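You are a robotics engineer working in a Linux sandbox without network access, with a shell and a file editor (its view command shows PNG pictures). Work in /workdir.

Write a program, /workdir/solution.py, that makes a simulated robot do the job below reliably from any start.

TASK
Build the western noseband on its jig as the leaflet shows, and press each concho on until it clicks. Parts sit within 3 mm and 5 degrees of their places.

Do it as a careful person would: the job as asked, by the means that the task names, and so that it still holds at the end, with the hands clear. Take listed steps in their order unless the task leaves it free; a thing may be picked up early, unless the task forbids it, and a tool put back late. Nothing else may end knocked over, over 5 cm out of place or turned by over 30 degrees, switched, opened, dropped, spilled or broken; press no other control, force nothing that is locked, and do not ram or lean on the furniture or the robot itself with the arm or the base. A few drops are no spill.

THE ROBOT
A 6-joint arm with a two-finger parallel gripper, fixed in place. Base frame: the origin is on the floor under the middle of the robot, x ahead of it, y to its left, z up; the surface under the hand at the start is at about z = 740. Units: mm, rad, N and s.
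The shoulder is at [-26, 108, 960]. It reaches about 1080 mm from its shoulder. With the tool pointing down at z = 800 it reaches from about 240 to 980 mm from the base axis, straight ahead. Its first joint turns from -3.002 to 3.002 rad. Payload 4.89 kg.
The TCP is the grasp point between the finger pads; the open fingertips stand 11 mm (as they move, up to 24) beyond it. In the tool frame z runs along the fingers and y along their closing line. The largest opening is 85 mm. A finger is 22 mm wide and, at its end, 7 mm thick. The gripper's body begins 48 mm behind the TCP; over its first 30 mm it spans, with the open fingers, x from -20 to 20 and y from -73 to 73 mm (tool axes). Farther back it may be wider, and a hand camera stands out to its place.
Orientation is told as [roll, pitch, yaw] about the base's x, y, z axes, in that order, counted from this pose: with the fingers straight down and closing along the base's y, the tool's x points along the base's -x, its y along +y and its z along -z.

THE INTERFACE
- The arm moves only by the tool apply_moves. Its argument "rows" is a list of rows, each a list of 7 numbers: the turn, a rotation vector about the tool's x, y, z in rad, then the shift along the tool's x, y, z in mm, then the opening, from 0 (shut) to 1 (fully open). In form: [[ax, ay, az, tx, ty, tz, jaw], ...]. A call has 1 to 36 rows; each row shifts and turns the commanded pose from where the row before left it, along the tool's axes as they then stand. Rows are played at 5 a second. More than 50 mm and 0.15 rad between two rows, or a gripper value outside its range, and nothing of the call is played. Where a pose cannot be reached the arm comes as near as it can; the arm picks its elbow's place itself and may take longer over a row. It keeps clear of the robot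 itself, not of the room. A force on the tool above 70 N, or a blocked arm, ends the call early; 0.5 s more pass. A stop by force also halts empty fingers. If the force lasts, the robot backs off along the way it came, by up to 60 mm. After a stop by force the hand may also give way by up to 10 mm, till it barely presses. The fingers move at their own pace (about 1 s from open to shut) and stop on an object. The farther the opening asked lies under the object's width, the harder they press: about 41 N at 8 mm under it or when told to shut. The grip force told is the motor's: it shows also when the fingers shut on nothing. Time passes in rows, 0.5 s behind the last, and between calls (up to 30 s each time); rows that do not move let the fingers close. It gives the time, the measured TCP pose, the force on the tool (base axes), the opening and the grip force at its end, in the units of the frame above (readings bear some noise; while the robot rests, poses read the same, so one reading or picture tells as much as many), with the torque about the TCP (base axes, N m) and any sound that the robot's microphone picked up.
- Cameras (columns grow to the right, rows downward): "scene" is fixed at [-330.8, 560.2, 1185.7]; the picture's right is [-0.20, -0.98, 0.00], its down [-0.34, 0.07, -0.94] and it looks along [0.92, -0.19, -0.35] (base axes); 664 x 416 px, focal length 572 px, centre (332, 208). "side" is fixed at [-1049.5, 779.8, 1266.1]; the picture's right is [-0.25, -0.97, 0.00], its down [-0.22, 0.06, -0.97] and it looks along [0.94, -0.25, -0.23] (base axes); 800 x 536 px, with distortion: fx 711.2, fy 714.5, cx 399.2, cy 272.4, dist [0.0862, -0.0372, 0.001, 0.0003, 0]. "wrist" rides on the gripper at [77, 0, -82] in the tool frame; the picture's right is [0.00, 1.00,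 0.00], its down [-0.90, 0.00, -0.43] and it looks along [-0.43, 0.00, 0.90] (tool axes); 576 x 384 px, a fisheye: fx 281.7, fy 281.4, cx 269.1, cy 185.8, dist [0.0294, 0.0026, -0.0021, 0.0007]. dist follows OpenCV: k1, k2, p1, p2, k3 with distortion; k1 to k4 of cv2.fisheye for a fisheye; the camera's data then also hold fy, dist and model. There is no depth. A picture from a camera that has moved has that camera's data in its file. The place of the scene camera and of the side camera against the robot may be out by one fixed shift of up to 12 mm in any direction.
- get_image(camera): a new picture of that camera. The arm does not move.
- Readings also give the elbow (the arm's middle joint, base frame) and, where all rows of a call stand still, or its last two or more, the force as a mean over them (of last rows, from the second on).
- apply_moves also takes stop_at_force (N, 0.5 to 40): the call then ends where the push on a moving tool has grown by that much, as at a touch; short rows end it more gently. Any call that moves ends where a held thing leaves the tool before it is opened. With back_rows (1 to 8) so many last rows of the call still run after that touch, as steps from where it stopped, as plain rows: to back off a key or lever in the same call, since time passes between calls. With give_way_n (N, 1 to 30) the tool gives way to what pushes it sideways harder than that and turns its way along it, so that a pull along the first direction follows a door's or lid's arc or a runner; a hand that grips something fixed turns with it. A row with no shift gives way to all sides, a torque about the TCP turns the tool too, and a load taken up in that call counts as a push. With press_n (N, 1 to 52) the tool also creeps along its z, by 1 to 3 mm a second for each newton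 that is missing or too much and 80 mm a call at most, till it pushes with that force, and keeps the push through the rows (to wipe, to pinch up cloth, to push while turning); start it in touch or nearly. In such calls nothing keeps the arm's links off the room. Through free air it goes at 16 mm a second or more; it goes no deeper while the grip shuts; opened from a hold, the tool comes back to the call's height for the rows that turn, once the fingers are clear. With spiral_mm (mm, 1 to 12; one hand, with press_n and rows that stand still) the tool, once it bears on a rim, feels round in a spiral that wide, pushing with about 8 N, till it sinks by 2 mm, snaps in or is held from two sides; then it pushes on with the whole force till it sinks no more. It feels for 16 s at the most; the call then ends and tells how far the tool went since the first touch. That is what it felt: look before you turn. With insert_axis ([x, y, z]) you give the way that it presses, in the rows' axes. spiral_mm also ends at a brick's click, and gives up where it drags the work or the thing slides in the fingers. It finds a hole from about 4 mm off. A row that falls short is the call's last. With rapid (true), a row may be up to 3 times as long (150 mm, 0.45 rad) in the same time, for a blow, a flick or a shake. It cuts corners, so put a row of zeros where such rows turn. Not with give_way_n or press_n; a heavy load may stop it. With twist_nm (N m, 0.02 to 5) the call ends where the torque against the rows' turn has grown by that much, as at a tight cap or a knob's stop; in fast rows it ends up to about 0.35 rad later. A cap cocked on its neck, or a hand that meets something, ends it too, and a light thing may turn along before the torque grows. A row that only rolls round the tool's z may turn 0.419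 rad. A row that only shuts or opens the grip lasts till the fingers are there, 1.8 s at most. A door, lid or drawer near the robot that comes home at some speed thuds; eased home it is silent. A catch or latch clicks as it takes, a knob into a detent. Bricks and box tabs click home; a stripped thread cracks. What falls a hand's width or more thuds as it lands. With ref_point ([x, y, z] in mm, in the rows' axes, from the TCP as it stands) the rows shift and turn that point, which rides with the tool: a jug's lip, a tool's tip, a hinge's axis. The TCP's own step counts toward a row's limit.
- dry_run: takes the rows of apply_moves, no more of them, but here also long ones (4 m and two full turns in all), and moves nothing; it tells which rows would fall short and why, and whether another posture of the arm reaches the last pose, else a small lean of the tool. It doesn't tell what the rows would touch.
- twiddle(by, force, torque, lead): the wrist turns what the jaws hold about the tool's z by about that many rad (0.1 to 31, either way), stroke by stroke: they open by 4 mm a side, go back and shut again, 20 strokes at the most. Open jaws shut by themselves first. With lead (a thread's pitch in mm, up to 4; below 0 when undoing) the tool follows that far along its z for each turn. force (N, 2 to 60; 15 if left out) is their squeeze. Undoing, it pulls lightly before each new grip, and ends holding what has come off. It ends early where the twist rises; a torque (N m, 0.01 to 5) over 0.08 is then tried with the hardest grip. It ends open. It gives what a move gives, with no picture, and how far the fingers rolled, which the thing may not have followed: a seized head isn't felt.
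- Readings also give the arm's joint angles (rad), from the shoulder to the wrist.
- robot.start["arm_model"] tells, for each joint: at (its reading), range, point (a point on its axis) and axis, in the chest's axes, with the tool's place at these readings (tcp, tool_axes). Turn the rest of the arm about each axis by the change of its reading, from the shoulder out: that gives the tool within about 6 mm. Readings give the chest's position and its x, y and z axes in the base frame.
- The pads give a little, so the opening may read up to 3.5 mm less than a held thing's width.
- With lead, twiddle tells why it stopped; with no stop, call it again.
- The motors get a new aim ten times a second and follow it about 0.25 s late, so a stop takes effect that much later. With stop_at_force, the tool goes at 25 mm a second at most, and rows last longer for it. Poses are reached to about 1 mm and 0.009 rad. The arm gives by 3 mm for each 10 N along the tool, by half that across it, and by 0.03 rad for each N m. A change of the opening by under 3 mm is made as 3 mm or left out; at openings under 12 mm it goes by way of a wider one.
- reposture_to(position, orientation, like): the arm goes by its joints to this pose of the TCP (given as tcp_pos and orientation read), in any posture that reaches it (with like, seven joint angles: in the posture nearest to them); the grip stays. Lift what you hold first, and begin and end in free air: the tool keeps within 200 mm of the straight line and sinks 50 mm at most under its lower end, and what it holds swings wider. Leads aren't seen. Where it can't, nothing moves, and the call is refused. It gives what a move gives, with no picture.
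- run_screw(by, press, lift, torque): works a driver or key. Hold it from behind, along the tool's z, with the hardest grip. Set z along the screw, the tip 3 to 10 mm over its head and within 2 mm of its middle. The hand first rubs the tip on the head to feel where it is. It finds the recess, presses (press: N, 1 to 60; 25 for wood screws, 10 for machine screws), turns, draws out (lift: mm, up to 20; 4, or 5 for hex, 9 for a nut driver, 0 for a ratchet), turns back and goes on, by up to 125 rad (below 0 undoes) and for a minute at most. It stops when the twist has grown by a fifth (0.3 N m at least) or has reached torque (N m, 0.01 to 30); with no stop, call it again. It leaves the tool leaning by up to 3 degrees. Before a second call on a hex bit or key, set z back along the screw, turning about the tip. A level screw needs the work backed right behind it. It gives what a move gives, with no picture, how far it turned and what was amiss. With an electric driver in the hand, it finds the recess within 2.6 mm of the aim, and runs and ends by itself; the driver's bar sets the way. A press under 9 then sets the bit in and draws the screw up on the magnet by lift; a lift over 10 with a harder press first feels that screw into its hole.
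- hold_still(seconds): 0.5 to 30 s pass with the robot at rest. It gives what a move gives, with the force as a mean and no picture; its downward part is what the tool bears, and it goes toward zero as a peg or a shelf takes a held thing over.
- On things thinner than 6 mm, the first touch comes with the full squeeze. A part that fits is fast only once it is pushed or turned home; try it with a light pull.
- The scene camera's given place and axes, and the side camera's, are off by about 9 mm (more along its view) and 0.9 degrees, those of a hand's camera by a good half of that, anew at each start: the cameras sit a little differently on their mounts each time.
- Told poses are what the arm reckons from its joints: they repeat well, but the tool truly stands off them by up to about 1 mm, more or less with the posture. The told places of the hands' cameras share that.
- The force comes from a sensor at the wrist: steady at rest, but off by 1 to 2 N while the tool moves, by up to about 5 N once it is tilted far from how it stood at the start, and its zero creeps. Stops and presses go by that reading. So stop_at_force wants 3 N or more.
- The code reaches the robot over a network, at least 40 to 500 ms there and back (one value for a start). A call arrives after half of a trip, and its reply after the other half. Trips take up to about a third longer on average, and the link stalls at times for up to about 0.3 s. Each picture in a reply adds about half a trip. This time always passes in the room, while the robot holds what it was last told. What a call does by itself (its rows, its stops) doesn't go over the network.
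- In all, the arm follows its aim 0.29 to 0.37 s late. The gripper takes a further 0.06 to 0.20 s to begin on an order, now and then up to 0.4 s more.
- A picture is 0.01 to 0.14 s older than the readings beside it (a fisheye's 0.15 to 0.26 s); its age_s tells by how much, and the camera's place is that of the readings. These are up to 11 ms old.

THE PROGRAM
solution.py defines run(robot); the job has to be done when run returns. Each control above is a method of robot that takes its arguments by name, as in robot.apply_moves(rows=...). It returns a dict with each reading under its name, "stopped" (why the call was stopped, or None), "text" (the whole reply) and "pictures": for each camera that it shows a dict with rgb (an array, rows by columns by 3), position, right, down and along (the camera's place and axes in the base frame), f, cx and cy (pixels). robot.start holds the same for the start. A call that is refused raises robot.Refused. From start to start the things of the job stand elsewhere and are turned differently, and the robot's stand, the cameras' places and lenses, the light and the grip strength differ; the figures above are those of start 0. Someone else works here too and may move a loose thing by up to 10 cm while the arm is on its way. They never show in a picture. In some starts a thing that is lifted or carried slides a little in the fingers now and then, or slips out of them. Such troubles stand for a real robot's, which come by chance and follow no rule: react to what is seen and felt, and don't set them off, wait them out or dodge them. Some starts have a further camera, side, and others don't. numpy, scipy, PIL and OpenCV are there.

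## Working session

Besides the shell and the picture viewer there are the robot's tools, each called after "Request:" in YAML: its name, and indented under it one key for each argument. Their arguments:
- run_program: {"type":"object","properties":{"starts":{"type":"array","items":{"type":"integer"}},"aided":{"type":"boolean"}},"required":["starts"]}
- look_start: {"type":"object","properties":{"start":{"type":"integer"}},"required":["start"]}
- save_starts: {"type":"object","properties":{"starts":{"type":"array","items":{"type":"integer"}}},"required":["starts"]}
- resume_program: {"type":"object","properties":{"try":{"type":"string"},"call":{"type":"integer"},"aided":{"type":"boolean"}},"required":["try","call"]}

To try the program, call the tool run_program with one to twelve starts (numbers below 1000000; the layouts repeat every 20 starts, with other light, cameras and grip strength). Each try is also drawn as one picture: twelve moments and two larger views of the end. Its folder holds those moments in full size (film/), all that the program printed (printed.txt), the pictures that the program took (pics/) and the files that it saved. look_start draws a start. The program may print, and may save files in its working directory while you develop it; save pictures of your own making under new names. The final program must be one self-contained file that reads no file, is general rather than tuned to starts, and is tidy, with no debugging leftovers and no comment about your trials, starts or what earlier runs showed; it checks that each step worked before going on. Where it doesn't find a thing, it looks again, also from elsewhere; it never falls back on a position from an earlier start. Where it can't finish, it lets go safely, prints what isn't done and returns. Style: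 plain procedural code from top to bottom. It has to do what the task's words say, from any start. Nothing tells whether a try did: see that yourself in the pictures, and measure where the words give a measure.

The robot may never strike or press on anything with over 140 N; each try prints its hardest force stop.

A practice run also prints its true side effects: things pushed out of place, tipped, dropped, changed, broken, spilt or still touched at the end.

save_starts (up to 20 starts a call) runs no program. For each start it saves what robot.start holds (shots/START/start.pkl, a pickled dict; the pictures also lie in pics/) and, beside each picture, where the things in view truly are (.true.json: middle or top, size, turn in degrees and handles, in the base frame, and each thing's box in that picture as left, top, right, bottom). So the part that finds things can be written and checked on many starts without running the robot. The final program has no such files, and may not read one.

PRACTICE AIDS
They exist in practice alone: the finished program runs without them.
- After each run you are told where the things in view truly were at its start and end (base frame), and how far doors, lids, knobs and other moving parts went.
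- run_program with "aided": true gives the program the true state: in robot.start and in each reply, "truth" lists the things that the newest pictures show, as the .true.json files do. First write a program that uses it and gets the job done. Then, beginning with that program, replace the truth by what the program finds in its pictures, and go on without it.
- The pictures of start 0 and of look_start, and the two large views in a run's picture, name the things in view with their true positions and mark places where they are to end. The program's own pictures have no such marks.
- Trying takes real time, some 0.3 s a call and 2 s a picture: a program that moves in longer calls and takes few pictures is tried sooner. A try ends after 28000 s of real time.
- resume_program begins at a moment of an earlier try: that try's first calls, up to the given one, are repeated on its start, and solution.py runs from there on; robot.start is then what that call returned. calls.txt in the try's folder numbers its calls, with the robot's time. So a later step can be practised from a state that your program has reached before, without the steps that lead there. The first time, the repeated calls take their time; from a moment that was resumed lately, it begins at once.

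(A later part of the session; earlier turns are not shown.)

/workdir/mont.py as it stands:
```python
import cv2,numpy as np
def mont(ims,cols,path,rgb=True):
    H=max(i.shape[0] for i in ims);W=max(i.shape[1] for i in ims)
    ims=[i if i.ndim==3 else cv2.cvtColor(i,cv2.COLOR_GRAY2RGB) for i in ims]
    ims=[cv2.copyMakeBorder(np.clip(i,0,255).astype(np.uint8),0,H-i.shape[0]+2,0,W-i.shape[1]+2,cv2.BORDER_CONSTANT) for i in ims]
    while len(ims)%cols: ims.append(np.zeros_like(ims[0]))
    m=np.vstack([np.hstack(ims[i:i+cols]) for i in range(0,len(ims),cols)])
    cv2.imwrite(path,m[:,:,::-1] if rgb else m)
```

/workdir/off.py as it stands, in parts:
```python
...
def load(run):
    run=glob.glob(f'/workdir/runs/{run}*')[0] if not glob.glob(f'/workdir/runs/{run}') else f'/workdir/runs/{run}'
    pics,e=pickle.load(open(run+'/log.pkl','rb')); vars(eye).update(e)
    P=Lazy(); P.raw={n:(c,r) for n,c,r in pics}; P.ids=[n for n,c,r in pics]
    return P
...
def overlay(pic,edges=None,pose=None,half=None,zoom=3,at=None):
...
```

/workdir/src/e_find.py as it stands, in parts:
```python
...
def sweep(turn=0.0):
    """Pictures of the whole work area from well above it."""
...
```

Request:
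run_program:
  starts: [22,23,24,25,26,27,28,30,31,32,33,35]
  aided: true

```text
start 22: the program ran to its end; ended at 101 s after 62 calls; force stops 0; side effects: none; picture: runs/011_start22/film.png
truly, at the start (base frame, mm): noseband jig middle [593.0, 501.0, 750.0], turned 36.0 degrees; rivet post middle [244.0, 640.0, 745.0], turned 148.0 degrees; rivet post middle [224.0, 726.0, 759.0], turned 28.0 degrees; rivet post middle [331.0, 560.0, 750.0], turned 18.0 degrees; rivet post middle [317.0, 649.0, 759.0], turned -172.0 degrees; rivet post middle [289.0, 701.0, 759.0], turned -147.0 degrees; black backing strap middle [448.0, 837.0, 760.0], turned -45.0 degrees; tan stitched strap middle [854.0, 405.0, 760.0], turned -44.0 degrees; turquoise diamond middle [794.0, 343.0, 759.0], turned -44.0 degrees; black rosette middle [322.0, 841.0, 759.0], turned -45.0 degrees; black rosette middle [724.0, 412.0, 759.0], turned -44.0 degrees; red rosette middle [387.0, 776.0, 759.0], turned -45.0 degrees; red rosette middle [865.0, 275.0, 759.0], turned -44.0 degrees; natural rosette middle [452.0, 711.0, 759.0], turned -45.0 degrees; dee clip middle [295.0, 757.0, 761.0], turned -45.0 degrees; dee clip middle [373.0, 679.0, 761.0], turned -45.0 degrees
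truly, at the end (base frame, mm): noseband jig middle [593.0, 501.0, 750.0], turned 36.0 degrees; rivet post middle [244.0, 640.0, 745.0], turned 148.0 degrees; rivet post middle [224.0, 726.0, 759.0], turned 28.0 degrees; rivet post middle [331.0, 560.0, 750.0], turned 18.0 degrees; rivet post middle [317.0, 649.0, 759.0], turned -172.0 degrees; rivet post middle [289.0, 701.0, 759.0], turned -147.0 degrees; black backing strap middle [448.0, 837.0, 760.0], turned -45.0 degrees; tan stitched strap middle [854.0, 405.0, 760.0], turned -44.0 degrees; turquoise diamond middle [794.0, 343.0, 759.0], turned -44.0 degrees; black rosette middle [322.0, 841.0, 759.0], turned -45.0 degrees; black rosette middle [724.0, 412.0, 759.0], turned -44.0 degrees; red rosette middle [387.0, 776.0, 759.0], turned -45.0 degrees; red rosette middle [865.0, 275.0, 759.0], turned -44.0 degrees; natural rosette middle [452.0, 711.0, 759.0], turned -45.0 degrees; dee clip middle [295.0, 757.0, 761.0], turned -45.0 degrees; dee clip middle [373.0, 679.0, 761.0], turned -45.0 degrees

start 23: the program ran to its end; ended at 105 s after 62 calls; force stops 0; side effects: none; picture: runs/011_start23/film.png
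truly, at the start (base frame, mm): noseband jig middle [668.0, 351.0, 750.0], turned -115.0 degrees; rivet post middle [322.0, 500.0, 750.0], turned -70.0 degrees; rivet post middle [367.0, 443.0, 745.0], turned -72.0 degrees; rivet post middle [272.0, 605.0, 759.0], turned -113.0 degrees; rivet post middle [470.0, 468.0, 759.0], turned 143.0 degrees; rivet post middle [412.0, 496.0, 759.0], turned -80.0 degrees; black backing strap middle [518.0, 695.0, 760.0], turned -45.0 degrees; tan stitched strap middle [950.0, 264.0, 760.0], turned -45.0 degrees; turquoise diamond middle [889.0, 203.0, 759.0], turned -45.0 degrees; black rosette middle [392.0, 699.0, 759.0], turned -45.0 degrees; black rosette middle [820.0, 272.0, 759.0], turned -45.0 degrees; red rosette middle [458.0, 634.0, 759.0], turned -45.0 degrees; red rosette middle [958.0, 134.0, 759.0], turned -45.0 degrees; natural rosette middle [523.0, 569.0, 759.0], turned -45.0 degrees; dee clip middle [366.0, 616.0, 761.0], turned -45.0 degrees; dee clip middle [443.0, 538.0, 761.0], turned -45.0 degrees
truly, at the end (base frame, mm): noseband jig middle [668.0, 351.0, 750.0], turned -115.0 degrees; rivet post middle [322.0, 500.0, 750.0], turned -70.0 degrees; rivet post middle [367.0, 443.0, 745.0], turned -72.0 degrees; rivet post middle [272.0, 605.0, 759.0], turned -113.0 degrees; rivet post middle [470.0, 468.0, 759.0], turned 143.0 degrees; rivet post middle [412.0, 496.0, 759.0], turned -80.0 degrees; black backing strap middle [518.0, 695.0, 760.0], turned -45.0 degrees; tan stitched strap middle [950.0, 264.0, 760.0], turned -45.0 degrees; turquoise diamond middle [889.0, 203.0, 759.0], turned -45.0 degrees; black rosette middle [392.0, 699.0, 759.0], turned -45.0 degrees; black rosette middle [820.0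, 272.0, 759.0], turned -45.0 degrees; red rosette middle [458.0, 634.0, 759.0], turned -45.0 degrees; red rosette middle [958.0, 134.0, 759.0], turned -45.0 degrees; natural rosette middle [523.0, 569.0, 759.0], turned -45.0 degrees; dee clip middle [366.0, 616.0, 761.0], turned -45.0 degrees; dee clip middle [443.0, 538.0, 761.0], turned -45.0 degrees

start 24: the program ran to its end; ended at 109 s after 62 calls; force stops 0; side effects: none; picture: runs/011_start24/film.png
truly, at the start (base frame, mm): noseband jig middle [596.0, 383.0, 750.0], turned 51.0 degrees; rivet post middle [154.0, 589.0, 745.0], turned 78.0 degrees; rivet post middle [361.0, 515.0, 759.0], turned 33.0 degrees; rivet post middle [248.0, 498.0, 745.0], turned 77.0 degrees; rivet post middle [211.0, 672.0, 759.0], turned -140.0 degrees; rivet post middle [279.0, 593.0, 759.0], turned -164.0 degrees; black backing strap middle [412.0, 730.0, 760.0], turned -45.0 degrees; tan stitched strap middle [840.0, 274.0, 760.0], turned -45.0 degrees; turquoise diamond middle [779.0, 214.0, 759.0], turned -45.0 degrees; black rosette middle [286.0, 735.0, 759.0], turned -45.0 degrees; black rosette middle [710.0, 283.0, 759.0], turned -45.0 degrees; red rosette middle [351.0, 670.0, 759.0], turned -45.0 degrees; red rosette middle [849.0, 144.0, 759.0], turned -45.0 degrees; natural rosette middle [416.0, 605.0, 759.0], turned -45.0 degrees; dee clip middle [260.0, 651.0, 761.0], turned -45.0 degrees; dee clip middle [337.0, 573.0, 761.0], turned -45.0 degrees
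truly, at the end (base frame, mm): noseband jig middle [596.0, 383.0, 750.0], turned 51.0 degrees; rivet post middle [154.0, 589.0, 745.0], turned 78.0 degrees; rivet post middle [361.0, 515.0, 759.0], turned 33.0 degrees; rivet post middle [248.0, 498.0, 745.0], turned 77.0 degrees; rivet post middle [211.0, 672.0, 759.0], turned -140.0 degrees; rivet post middle [279.0, 593.0, 759.0], turned -164.0 degrees; black backing strap middle [412.0, 730.0, 760.0], turned -45.0 degrees; tan stitched strap middle [840.0, 274.0, 760.0], turned -45.0 degrees; turquoise diamond middle [779.0, 214.0, 759.0], turned -45.0 degrees; black rosette middle [286.0, 735.0, 759.0], turned -45.0 degrees; black rosette middle [710.0, 283.0, 759.0], turned -45.0 degrees; red rosette middle [351.0, 670.0, 759.0], turned -45.0 degrees; red rosette middle [849.0, 144.0, 759.0], turned -45.0 degrees; natural rosette middle [416.0, 605.0, 759.0], turned -45.0 degrees; dee clip middle [260.0, 651.0, 761.0], turned -45.0 degrees; dee clip middle [337.0, 573.0, 761.0], turned -45.0 degrees

start 25: the program ran to its end; ended at 100 s after 62 calls; force stops 0; side effects: none; picture: runs/011_start25/film.png
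truly, at the start (base frame, mm): noseband jig middle [640.0, 456.0, 750.0], turned -45.0 degrees; rivet post middle [227.0, 598.0, 752.0], turned 176.0 degrees; rivet post middle [327.0, 497.0, 750.0], turned -166.0 degrees; rivet post middle [304.0, 542.0, 759.0], turned 74.0 degrees; rivet post middle [441.0, 512.0, 759.0], turned -86.0 degrees; rivet post middle [266.0, 669.0, 759.0], turned -100.0 degrees; black backing strap middle [483.0, 730.0, 760.0], turned -45.0 degrees; tan stitched strap middle [917.0, 276.0, 760.0], turned -46.0 degrees; turquoise diamond middle [855.0, 217.0, 759.0], turned -46.0 degrees; black rosette middle [357.0, 735.0, 759.0], turned -45.0 degrees; black rosette middle [787.0, 288.0, 759.0], turned -46.0 degrees; red rosette middle [422.0, 670.0, 759.0], turned -45.0 degrees; red rosette middle [923.0, 146.0, 759.0], turned -46.0 degrees; natural rosette middle [487.0, 605.0, 759.0], turned -45.0 degrees; dee clip middle [330.0, 651.0, 761.0], turned -45.0 degrees; dee clip middle [408.0, 573.0, 761.0], turned -45.0 degrees
truly, at the end (base frame, mm): noseband jig middle [640.0, 456.0, 750.0], turned -45.0 degrees; rivet post middle [227.0, 598.0, 752.0], turned 176.0 degrees; rivet post middle [327.0, 497.0, 750.0], turned -166.0 degrees; rivet post middle [304.0, 542.0, 759.0], turned 74.0 degrees; rivet post middle [441.0, 512.0, 759.0], turned -86.0 degrees; rivet post middle [266.0, 669.0, 759.0], turned -100.0 degrees; black backing strap middle [483.0, 730.0, 760.0], turned -45.0 degrees; tan stitched strap middle [917.0, 276.0, 760.0], turned -46.0 degrees; turquoise diamond middle [855.0, 217.0, 759.0], turned -46.0 degrees; black rosette middle [357.0, 735.0, 759.0], turned -45.0 degrees; black rosette middle [787.0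, 288.0, 759.0], turned -46.0 degrees; red rosette middle [422.0, 670.0, 759.0], turned -45.0 degrees; red rosette middle [923.0, 146.0, 759.0], turned -46.0 degrees; natural rosette middle [487.0, 605.0, 759.0], turned -45.0 degrees; dee clip middle [330.0, 651.0, 761.0], turned -45.0 degrees; dee clip middle [408.0, 573.0, 761.0], turned -45.0 degrees

start 26: the program ran to its end; ended at 120 s after 62 calls; force stops 0; side effects: none; picture: runs/011_start26/film.png
truly, at the start (base frame, mm): noseband jig middle [605.0, 491.0, 750.0], turned -45.0 degrees; rivet post middle [210.0, 675.0, 759.0], turned -45.0 degrees; rivet post middle [355.0, 511.0, 759.0], turned -8.0 degrees; rivet post middle [202.0, 611.0, 745.0], turned 76.0 degrees; rivet post middle [267.0, 606.0, 759.0], turned 133.0 degrees; rivet post middle [231.0, 708.0, 759.0], turned 32.0 degrees; black backing strap middle [448.0, 766.0, 760.0], turned -45.0 degrees; tan stitched strap middle [870.0, 304.0, 760.0], turned -44.0 degrees; turquoise diamond middle [810.0, 243.0, 759.0], turned -44.0 degrees; black rosette middle [322.0, 770.0, 759.0], turned -45.0 degrees; black rosette middle [740.0, 312.0, 759.0], turned -44.0 degrees; red rosette middle [387.0, 705.0, 759.0], turned -45.0 degrees; red rosette middle [880.0, 174.0, 759.0], turned -44.0 degrees; natural rosette middle [452.0, 640.0, 759.0], turned -45.0 degrees; dee clip middle [295.0, 686.0, 761.0], turned -45.0 degrees; dee clip middle [373.0, 609.0, 761.0], turned -45.0 degrees
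truly, at the end (base frame, mm): noseband jig middle [605.0, 491.0, 750.0], turned -45.0 degrees; rivet post middle [210.0, 675.0, 759.0], turned -45.0 degrees; rivet post middle [318.0, 600.0, 759.0], turned -10.0 degrees; rivet post middle [202.0, 611.0, 745.0], turned 76.0 degrees; rivet post middle [267.0, 606.0, 759.0], turned 133.0 degrees; rivet post middle [231.0, 708.0, 759.0], turned 32.0 degrees; black backing strap middle [448.0, 766.0, 760.0], turned -45.0 degrees; tan stitched strap middle [870.0, 304.0, 760.0], turned -44.0 degrees; turquoise diamond middle [810.0, 243.0, 759.0], turned -44.0 degrees; black rosette middle [322.0, 770.0, 759.0], turned -45.0 degrees; black rosette middle [740.0, 312.0, 759.0], turned -44.0 degrees; red rosette middle [387.0, 705.0, 759.0], turned -45.0 degrees; red rosette middle [880.0, 174.0, 759.0], turned -44.0 degrees; natural rosette middle [452.0, 640.0, 759.0], turned -45.0 degrees; dee clip middle [295.0, 686.0, 761.0], turned -45.0 degrees; dee clip middle [373.0, 609.0, 761.0], turned -45.0 degrees

start 27: the program ran to its end; ended at 107 s after 62 calls; force stops 0; side effects: none; picture: runs/011_start27/film.png
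truly, at the start (base frame, mm): noseband jig middle [675.0, 421.0, 750.0], turned -45.0 degrees; rivet post middle [376.0, 433.0, 745.0], turned -46.0 degrees; rivet post middle [288.0, 535.0, 750.0], turned 57.0 degrees; rivet post middle [451.0, 458.0, 759.0], turned 45.0 degrees; rivet post middle [236.0, 578.0, 745.0], turned 78.0 degrees; rivet post middle [320.0, 561.0, 759.0], turned -176.0 degrees; black backing strap middle [518.0, 695.0, 760.0], turned -45.0 degrees; tan stitched strap middle [950.0, 264.0, 760.0], turned -45.0 degrees; turquoise diamond middle [889.0, 203.0, 759.0], turned -45.0 degrees; black rosette middle [392.0, 699.0, 759.0], turned -45.0 degrees; black rosette middle [820.0, 272.0, 759.0], turned -45.0 degrees; red rosette middle [457.0, 634.0, 759.0], turned -45.0 degrees; red rosette middle [958.0, 134.0, 759.0], turned -45.0 degrees; natural rosette middle [523.0, 569.0, 759.0], turned -45.0 degrees; dee clip middle [366.0, 616.0, 761.0], turned -45.0 degrees; dee clip middle [443.0, 538.0, 761.0], turned -45.0 degrees
truly, at the end (base frame, mm): noseband jig middle [675.0, 421.0, 750.0], turned -45.0 degrees; rivet post middle [376.0, 433.0, 745.0], turned -46.0 degrees; rivet post middle [288.0, 535.0, 750.0], turned 57.0 degrees; rivet post middle [451.0, 458.0, 759.0], turned 45.0 degrees; rivet post middle [236.0, 578.0, 745.0], turned 78.0 degrees; rivet post middle [286.0, 621.0, 759.0], turned -178.0 degrees; black backing strap middle [518.0, 695.0, 760.0], turned -45.0 degrees; tan stitched strap middle [950.0, 264.0, 760.0], turned -45.0 degrees; turquoise diamond middle [889.0, 203.0, 759.0], turned -45.0 degrees; black rosette middle [392.0, 699.0, 759.0], turned -45.0 degrees; black rosette middle [820.0, 272.0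, 759.0], turned -45.0 degrees; red rosette middle [457.0, 634.0, 759.0], turned -45.0 degrees; red rosette middle [958.0, 134.0, 759.0], turned -45.0 degrees; natural rosette middle [523.0, 569.0, 759.0], turned -45.0 degrees; dee clip middle [366.0, 616.0, 761.0], turned -45.0 degrees; dee clip middle [443.0, 538.0, 761.0], turned -45.0 degrees

start 28: the program ran to its end; ended at 99 s after 62 calls; force stops 0; side effects: none; picture: runs/011_start28/film.png
truly, at the start (base frame, mm): noseband jig middle [661.0, 483.0, 750.0], turned 46.0 degrees; rivet post middle [260.0, 624.0, 745.0], turned -47.0 degrees; rivet post middle [201.0, 691.0, 750.0], turned 57.0 degrees; rivet post middle [285.0, 708.0, 759.0], turned -153.0 degrees; rivet post middle [288.0, 605.0, 750.0], turned 52.0 degrees; rivet post middle [394.0, 541.0, 759.0], turned 23.0 degrees; black backing strap middle [483.0, 801.0, 760.0], turned -45.0 degrees; tan stitched strap middle [917.0, 335.0, 760.0], turned -43.0 degrees; turquoise diamond middle [858.0, 273.0, 759.0], turned -43.0 degrees; black rosette middle [357.0, 805.0, 759.0], turned -45.0 degrees; black rosette middle [787.0, 340.0, 759.0], turned -43.0 degrees; red rosette middle [422.0, 740.0, 759.0], turned -45.0 degrees; red rosette middle [929.0, 205.0, 759.0], turned -43.0 degrees; natural rosette middle [487.0, 675.0, 759.0], turned -45.0 degrees; dee clip middle [330.0, 722.0, 761.0], turned -45.0 degrees; dee clip middle [408.0, 644.0, 761.0], turned -45.0 degrees
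truly, at the end (base frame, mm): noseband jig middle [661.0, 483.0, 750.0], turned 46.0 degrees; rivet post middle [260.0, 624.0, 745.0], turned -47.0 degrees; rivet post middle [201.0, 691.0, 750.0], turned 57.0 degrees; rivet post middle [285.0, 708.0, 759.0], turned -153.0 degrees; rivet post middle [288.0, 605.0, 750.0], turned 52.0 degrees; rivet post middle [394.0, 541.0, 759.0], turned 23.0 degrees; black backing strap middle [483.0, 801.0, 760.0], turned -45.0 degrees; tan stitched strap middle [917.0, 335.0, 760.0], turned -43.0 degrees; turquoise diamond middle [858.0, 273.0, 759.0], turned -43.0 degrees; black rosette middle [357.0, 805.0, 759.0], turned -45.0 degrees; black rosette middle [787.0, 340.0, 759.0], turned -43.0 degrees; red rosette middle [422.0, 740.0, 759.0], turned -45.0 degrees; red rosette middle [929.0, 205.0, 759.0], turned -43.0 degrees; natural rosette middle [487.0, 675.0, 759.0], turned -45.0 degrees; dee clip middle [330.0, 722.0, 761.0], turned -45.0 degrees; dee clip middle [408.0, 644.0, 761.0], turned -45.0 degrees

start 30: the program ran to its end; ended at 103 s after 62 calls; force stops 0; side effects: none; picture: runs/011_start30/film.png
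truly, at the start (base frame, mm): noseband jig middle [607.0, 366.0, 750.0], turned -132.0 degrees; rivet post middle [270.0, 569.0, 759.0], turned -167.0 degrees; rivet post middle [348.0, 406.0, 752.0], turned 164.0 degrees; rivet post middle [361.0, 530.0, 759.0], turned 13.0 degrees; rivet post middle [411.0, 446.0, 759.0], turned 61.0 degrees; rivet post middle [316.0, 438.0, 750.0], turned 85.0 degrees; black backing strap middle [483.0, 660.0, 760.0], turned -45.0 degrees; tan stitched strap middle [883.0, 239.0, 760.0], turned -43.0 degrees; turquoise diamond middle [824.0, 176.0, 759.0], turned -43.0 degrees; black rosette middle [357.0, 664.0, 759.0], turned -45.0 degrees; black rosette middle [753.0, 243.0, 759.0], turned -43.0 degrees; red rosette middle [422.0, 599.0, 759.0], turned -45.0 degrees; red rosette middle [896.0, 109.0, 759.0], turned -43.0 degrees; natural rosette middle [487.0, 534.0, 759.0], turned -45.0 degrees; dee clip middle [330.0, 580.0, 761.0], turned -45.0 degrees; dee clip middle [408.0, 503.0, 761.0], turned -45.0 degrees
truly, at the end (base frame, mm): noseband jig middle [607.0, 366.0, 750.0], turned -132.0 degrees; rivet post middle [270.0, 569.0, 759.0], turned -167.0 degrees; rivet post middle [348.0, 406.0, 752.0], turned 164.0 degrees; rivet post middle [361.0, 530.0, 759.0], turned 13.0 degrees; rivet post middle [411.0, 446.0, 759.0], turned 61.0 degrees; rivet post middle [316.0, 438.0, 750.0], turned 85.0 degrees; black backing strap middle [483.0, 660.0, 760.0], turned -45.0 degrees; tan stitched strap middle [883.0, 239.0, 760.0], turned -43.0 degrees; turquoise diamond middle [824.0, 176.0, 759.0], turned -43.0 degrees; black rosette middle [357.0, 664.0, 759.0], turned -45.0 degrees; black rosette middle [753.0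, 243.0, 759.0], turned -43.0 degrees; red rosette middle [422.0, 599.0, 759.0], turned -45.0 degrees; red rosette middle [896.0, 109.0, 759.0], turned -43.0 degrees; natural rosette middle [487.0, 534.0, 759.0], turned -45.0 degrees; dee clip middle [330.0, 580.0, 761.0], turned -45.0 degrees; dee clip middle [408.0, 503.0, 761.0], turned -45.0 degrees

start 31: the program ran to its end; ended at 121 s after 62 calls; force stops 0; side effects: none; picture: runs/011_start31/film.png
truly, at the start (base frame, mm): noseband jig middle [605.0, 350.0, 750.0], turned -45.0 degrees; rivet post middle [212.0, 467.0, 750.0], turned -65.0 degrees; rivet post middle [257.0, 427.0, 752.0], turned -115.0 degrees; rivet post middle [312.0, 473.0, 759.0], turned -9.0 degrees; rivet post middle [191.0, 515.0, 759.0], turned 115.0 degrees; rivet post middle [290.0, 396.0, 750.0], turned -171.0 degrees; black backing strap middle [448.0, 624.0, 760.0], turned -45.0 degrees; tan stitched strap middle [870.0, 164.0, 760.0], turned -45.0 degrees; turquoise diamond middle [809.0, 103.0, 759.0], turned -45.0 degrees; black rosette middle [322.0, 629.0, 759.0], turned -45.0 degrees; black rosette middle [740.0, 173.0, 759.0], turned -45.0 degrees; red rosette middle [387.0, 564.0, 759.0], turned -45.0 degrees; red rosette middle [878.0, 34.0, 759.0], turned -45.0 degrees; natural rosette middle [452.0, 499.0, 759.0], turned -45.0 degrees; dee clip middle [295.0, 545.0, 761.0], turned -45.0 degrees; dee clip middle [373.0, 467.0, 761.0], turned -45.0 degrees
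truly, at the end (base frame, mm): noseband jig middle [605.0, 350.0, 750.0], turned -45.0 degrees; rivet post middle [212.0, 467.0, 750.0], turned -65.0 degrees; rivet post middle [257.0, 427.0, 752.0], turned -115.0 degrees; rivet post middle [312.0, 473.0, 759.0], turned -9.0 degrees; rivet post middle [191.0, 515.0, 759.0], turned 115.0 degrees; rivet post middle [290.0, 396.0, 750.0], turned -171.0 degrees; black backing strap middle [448.0, 624.0, 760.0], turned -45.0 degrees; tan stitched strap middle [870.0, 164.0, 760.0], turned -45.0 degrees; turquoise diamond middle [809.0, 103.0, 759.0], turned -45.0 degrees; black rosette middle [322.0, 629.0, 759.0], turned -45.0 degrees; black rosette middle [740.0, 173.0, 759.0], turned -45.0 degrees; red rosette middle [387.0, 564.0, 759.0], turned -45.0 degrees; red rosette middle [878.0, 34.0, 759.0], turned -45.0 degrees; natural rosette middle [452.0, 499.0, 759.0], turned -45.0 degrees; dee clip middle [295.0, 545.0, 761.0], turned -45.0 degrees; dee clip middle [373.0, 467.0, 761.0], turned -45.0 degrees

start 32: the program ran to its end; ended at 122 s after 62 calls; force stops 0; side effects: none; picture: runs/011_start32/film.png
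truly, at the start (base frame, mm): noseband jig middle [553.0, 499.0, 750.0], turned -125.0 degrees; rivet post middle [139.0, 673.0, 745.0], turned -49.0 degrees; rivet post middle [219.0, 638.0, 759.0], turned 51.0 degrees; rivet post middle [373.0, 588.0, 759.0], turned -161.0 degrees; rivet post middle [218.0, 709.0, 759.0], turned -53.0 degrees; rivet post middle [234.0, 580.0, 745.0], turned -165.0 degrees; black backing strap middle [412.0, 801.0, 760.0], turned -45.0 degrees; tan stitched strap middle [841.0, 337.0, 760.0], turned -47.0 degrees; turquoise diamond middle [777.0, 279.0, 759.0], turned -47.0 degrees; black rosette middle [286.0, 805.0, 759.0], turned -45.0 degrees; black rosette middle [711.0, 351.0, 759.0], turned -47.0 degrees; red rosette middle [351.0, 740.0, 759.0], turned -45.0 degrees; red rosette middle [844.0, 207.0, 759.0], turned -47.0 degrees; natural rosette middle [416.0, 675.0, 759.0], turned -45.0 degrees; dee clip middle [260.0, 722.0, 761.0], turned -45.0 degrees; dee clip middle [337.0, 644.0, 761.0], turned -45.0 degrees
truly, at the end (base frame, mm): noseband jig middle [553.0, 499.0, 750.0], turned -125.0 degrees; rivet post middle [139.0, 673.0, 745.0], turned -49.0 degrees; rivet post middle [219.0, 638.0, 759.0], turned 51.0 degrees; rivet post middle [373.0, 588.0, 759.0], turned -161.0 degrees; rivet post middle [218.0, 709.0, 759.0], turned -53.0 degrees; rivet post middle [234.0, 580.0, 745.0], turned -165.0 degrees; black backing strap middle [412.0, 801.0, 760.0], turned -45.0 degrees; tan stitched strap middle [841.0, 337.0, 760.0], turned -47.0 degrees; turquoise diamond middle [777.0, 279.0, 759.0], turned -47.0 degrees; black rosette middle [286.0, 805.0, 759.0], turned -45.0 degrees; black rosette middle [711.0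, 351.0, 759.0], turned -47.0 degrees; red rosette middle [351.0, 740.0, 759.0], turned -45.0 degrees; red rosette middle [844.0, 207.0, 759.0], turned -47.0 degrees; natural rosette middle [416.0, 675.0, 759.0], turned -45.0 degrees; dee clip middle [260.0, 722.0, 761.0], turned -45.0 degrees; dee clip middle [337.0, 644.0, 761.0], turned -45.0 degrees

start 33: the program ran to its end; ended at 101 s after 62 calls; force stops 0; side effects: none; picture: runs/011_start33/film.png
truly, at the start (base frame, mm): noseband jig middle [543.0, 371.0, 750.0], turned -133.0 degrees; rivet post middle [161.0, 617.0, 759.0], turned 104.0 degrees; rivet post middle [233.0, 477.0, 759.0], turned -115.0 degrees; rivet post middle [166.0, 509.0, 745.0], turned 124.0 degrees; rivet post middle [141.0, 539.0, 750.0], turned -178.0 degrees; rivet post middle [194.0, 578.0, 759.0], turned -91.0 degrees; black backing strap middle [377.0, 695.0, 760.0], turned -45.0 degrees; tan stitched strap middle [778.0, 258.0, 760.0], turned -47.0 degrees; turquoise diamond middle [715.0, 199.0, 759.0], turned -47.0 degrees; black rosette middle [251.0, 699.0, 759.0], turned -45.0 degrees; black rosette middle [648.0, 270.0, 759.0], turned -47.0 degrees; red rosette middle [316.0, 634.0, 759.0], turned -45.0 degrees; red rosette middle [782.0, 127.0, 759.0], turned -47.0 degrees; natural rosette middle [381.0, 569.0, 759.0], turned -45.0 degrees; dee clip middle [224.0, 616.0, 761.0], turned -45.0 degrees; dee clip middle [302.0, 538.0, 761.0], turned -45.0 degrees
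truly, at the end (base frame, mm): noseband jig middle [543.0, 371.0, 750.0], turned -133.0 degrees; rivet post middle [161.0, 617.0, 759.0], turned 104.0 degrees; rivet post middle [233.0, 477.0, 759.0], turned -115.0 degrees; rivet post middle [166.0, 509.0, 745.0], turned 124.0 degrees; rivet post middle [141.0, 539.0, 750.0], turned -178.0 degrees; rivet post middle [194.0, 578.0, 759.0], turned -91.0 degrees; black backing strap middle [377.0, 695.0, 760.0], turned -45.0 degrees; tan stitched strap middle [778.0, 258.0, 760.0], turned -47.0 degrees; turquoise diamond middle [715.0, 199.0, 759.0], turned -47.0 degrees; black rosette middle [251.0, 699.0, 759.0], turned -45.0 degrees; black rosette middle [648.0, 270.0, 759.0], turned -47.0 degrees; red rosette middle [316.0, 634.0, 759.0], turned -45.0 degrees; red rosette middle [782.0, 127.0, 759.0], turned -47.0 degrees; natural rosette middle [381.0, 569.0, 759.0], turned -45.0 degrees; dee clip middle [224.0, 616.0, 761.0], turned -45.0 degrees; dee clip middle [302.0, 538.0, 761.0], turned -45.0 degrees

start 35: the program ran to its end; ended at 124 s after 62 calls; force stops 0; side effects: none; picture: runs/011_start35/film.png
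truly, at the start (base frame, mm): noseband jig middle [564.0, 404.0, 750.0], turned -135.0 degrees; rivet post middle [153.0, 711.0, 759.0], turned 115.0 degrees; rivet post middle [95.0, 659.0, 752.0], turned -43.0 degrees; rivet post middle [245.0, 566.0, 759.0], turned -125.0 degrees; rivet post middle [336.0, 535.0, 759.0], turned 127.0 degrees; rivet post middle [247.0, 629.0, 759.0], turned 26.0 degrees; black backing strap middle [377.0, 766.0, 760.0], turned -45.0 degrees; tan stitched strap middle [806.0, 307.0, 760.0], turned -45.0 degrees; turquoise diamond middle [746.0, 246.0, 759.0], turned -45.0 degrees; black rosette middle [251.0, 770.0, 759.0], turned -45.0 degrees; black rosette middle [676.0, 315.0, 759.0], turned -45.0 degrees; red rosette middle [316.0, 705.0, 759.0], turned -45.0 degrees; red rosette middle [815.0, 177.0, 759.0], turned -45.0 degrees; natural rosette middle [381.0, 640.0, 759.0], turned -45.0 degrees; dee clip middle [224.0, 686.0, 761.0], turned -45.0 degrees; dee clip middle [302.0, 609.0, 761.0], turned -45.0 degrees
truly, at the end (base frame, mm): noseband jig middle [564.0, 404.0, 750.0], turned -135.0 degrees; rivet post middle [153.0, 711.0, 759.0], turned 115.0 degrees; rivet post middle [95.0, 659.0, 752.0], turned -43.0 degrees; rivet post middle [245.0, 566.0, 759.0], turned -125.0 degrees; rivet post middle [336.0, 535.0, 759.0], turned 127.0 degrees; rivet post middle [153.0, 647.0, 759.0], turned 25.0 degrees; black backing strap middle [377.0, 766.0, 760.0], turned -45.0 degrees; tan stitched strap middle [806.0, 307.0, 760.0], turned -45.0 degrees; turquoise diamond middle [746.0, 246.0, 759.0], turned -45.0 degrees; black rosette middle [251.0, 770.0, 759.0], turned -45.0 degrees; black rosette middle [676.0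, 315.0, 759.0], turned -45.0 degrees; red rosette middle [316.0, 705.0, 759.0], turned -45.0 degrees; red rosette middle [815.0, 177.0, 759.0], turned -45.0 degrees; natural rosette middle [381.0, 640.0, 759.0], turned -45.0 degrees; dee clip middle [224.0, 686.0, 761.0], turned -45.0 degrees; dee clip middle [302.0, 609.0, 761.0], turned -45.0 degrees
```

```bash
cd /workdir
grep -h calib runs/011*/notes.txt | cut -c1-60; cat > t6.py <<'E'
from off import *
import re
def posts(run):
    out=[]
    for l in open(f'/workdir/runs/{run}/notes.txt'):
        m=re.match(r'\[(\d+)\] post \[(.*)\] (\S+) (\S+)',l)
        if m: n=int(m[1]); out.append(([n-4,n-2,n],np.array([float(x) for x in re.findall(r'[\d.]+',m[2].replace('float64',''))]),float(m[3])))
    return out
RUNS=[f'011_start{s}' for s in (22,23,24,25,26,27,28,30,31,32,33,35)]
if __name__=='__main__':
    ims=[]; fr=[]
    for r in RUNS:
        P=load(r)
        for ids,c,t in posts(r):
            if t>5:
                p=P[ids[1]]; p.name=f'{r[-2:]} {t:.0f}'; ims.append(overlay(p,half=45,zoom=2,at=c))
        fr.append(overlay(P[32],zoom=.55)[60:140])
    mont(ims,8,'v/a.png'); mont(fr,4,'v/b.png')
    a=cv2.imread('v/a.png'); b=cv2.imread('v/b.png'); b=cv2.copyMakeBorder(b,0,0,0,a.shape[1]-b.shape[1],0); cv2.imwrite('v/a.png',np.vstack([a,b]))
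E
python3 t6.py
```

```text
[30] calibration 0.15 [-2.2  -3.61  7.71] [-1.65 -1.35  2.38
[30] calibration 0.23 [ 4.77 -0.12 16.33] [-6.48  4.73 -0.02
[30] calibration 0.21 [ 6.9  -1.79 -7.8 ] [-2.63 -4.14  7.54
[30] calibration 0.51 [ 4.16 -1.08  4.69] [-9.62 13.23 -5.04
[30] calibration 0.51 [3.01 2.19 0.64] [-6.15 -3.78  1.1 ] [
[30] calibration 0.24 [ 1.61 -3.22 14.59] [-6.03 -1.34  7.49
[30] calibration 0.16 [ 1.72 -1.62 -5.08] [ -4.04  -3.06 -10
[30] calibration 0.26 [ 1.59  1.   -6.31] [-1.2  -1.65  3.88
[30] calibration 0.20 [ 2.26 -0.71 -6.66] [-1.69  8.28  6.08
[30] calibration 0.18 [8.96 1.37 1.05] [-3.97 13.08  3.06] [
[30] calibration 0.13 [-0.2   4.58 10.82] [-2.22 -0.71  2.56
[30] calibration 0.19 [ 0.58 -3.25 15.  ] [ 2.94  3.77 11.4 
```

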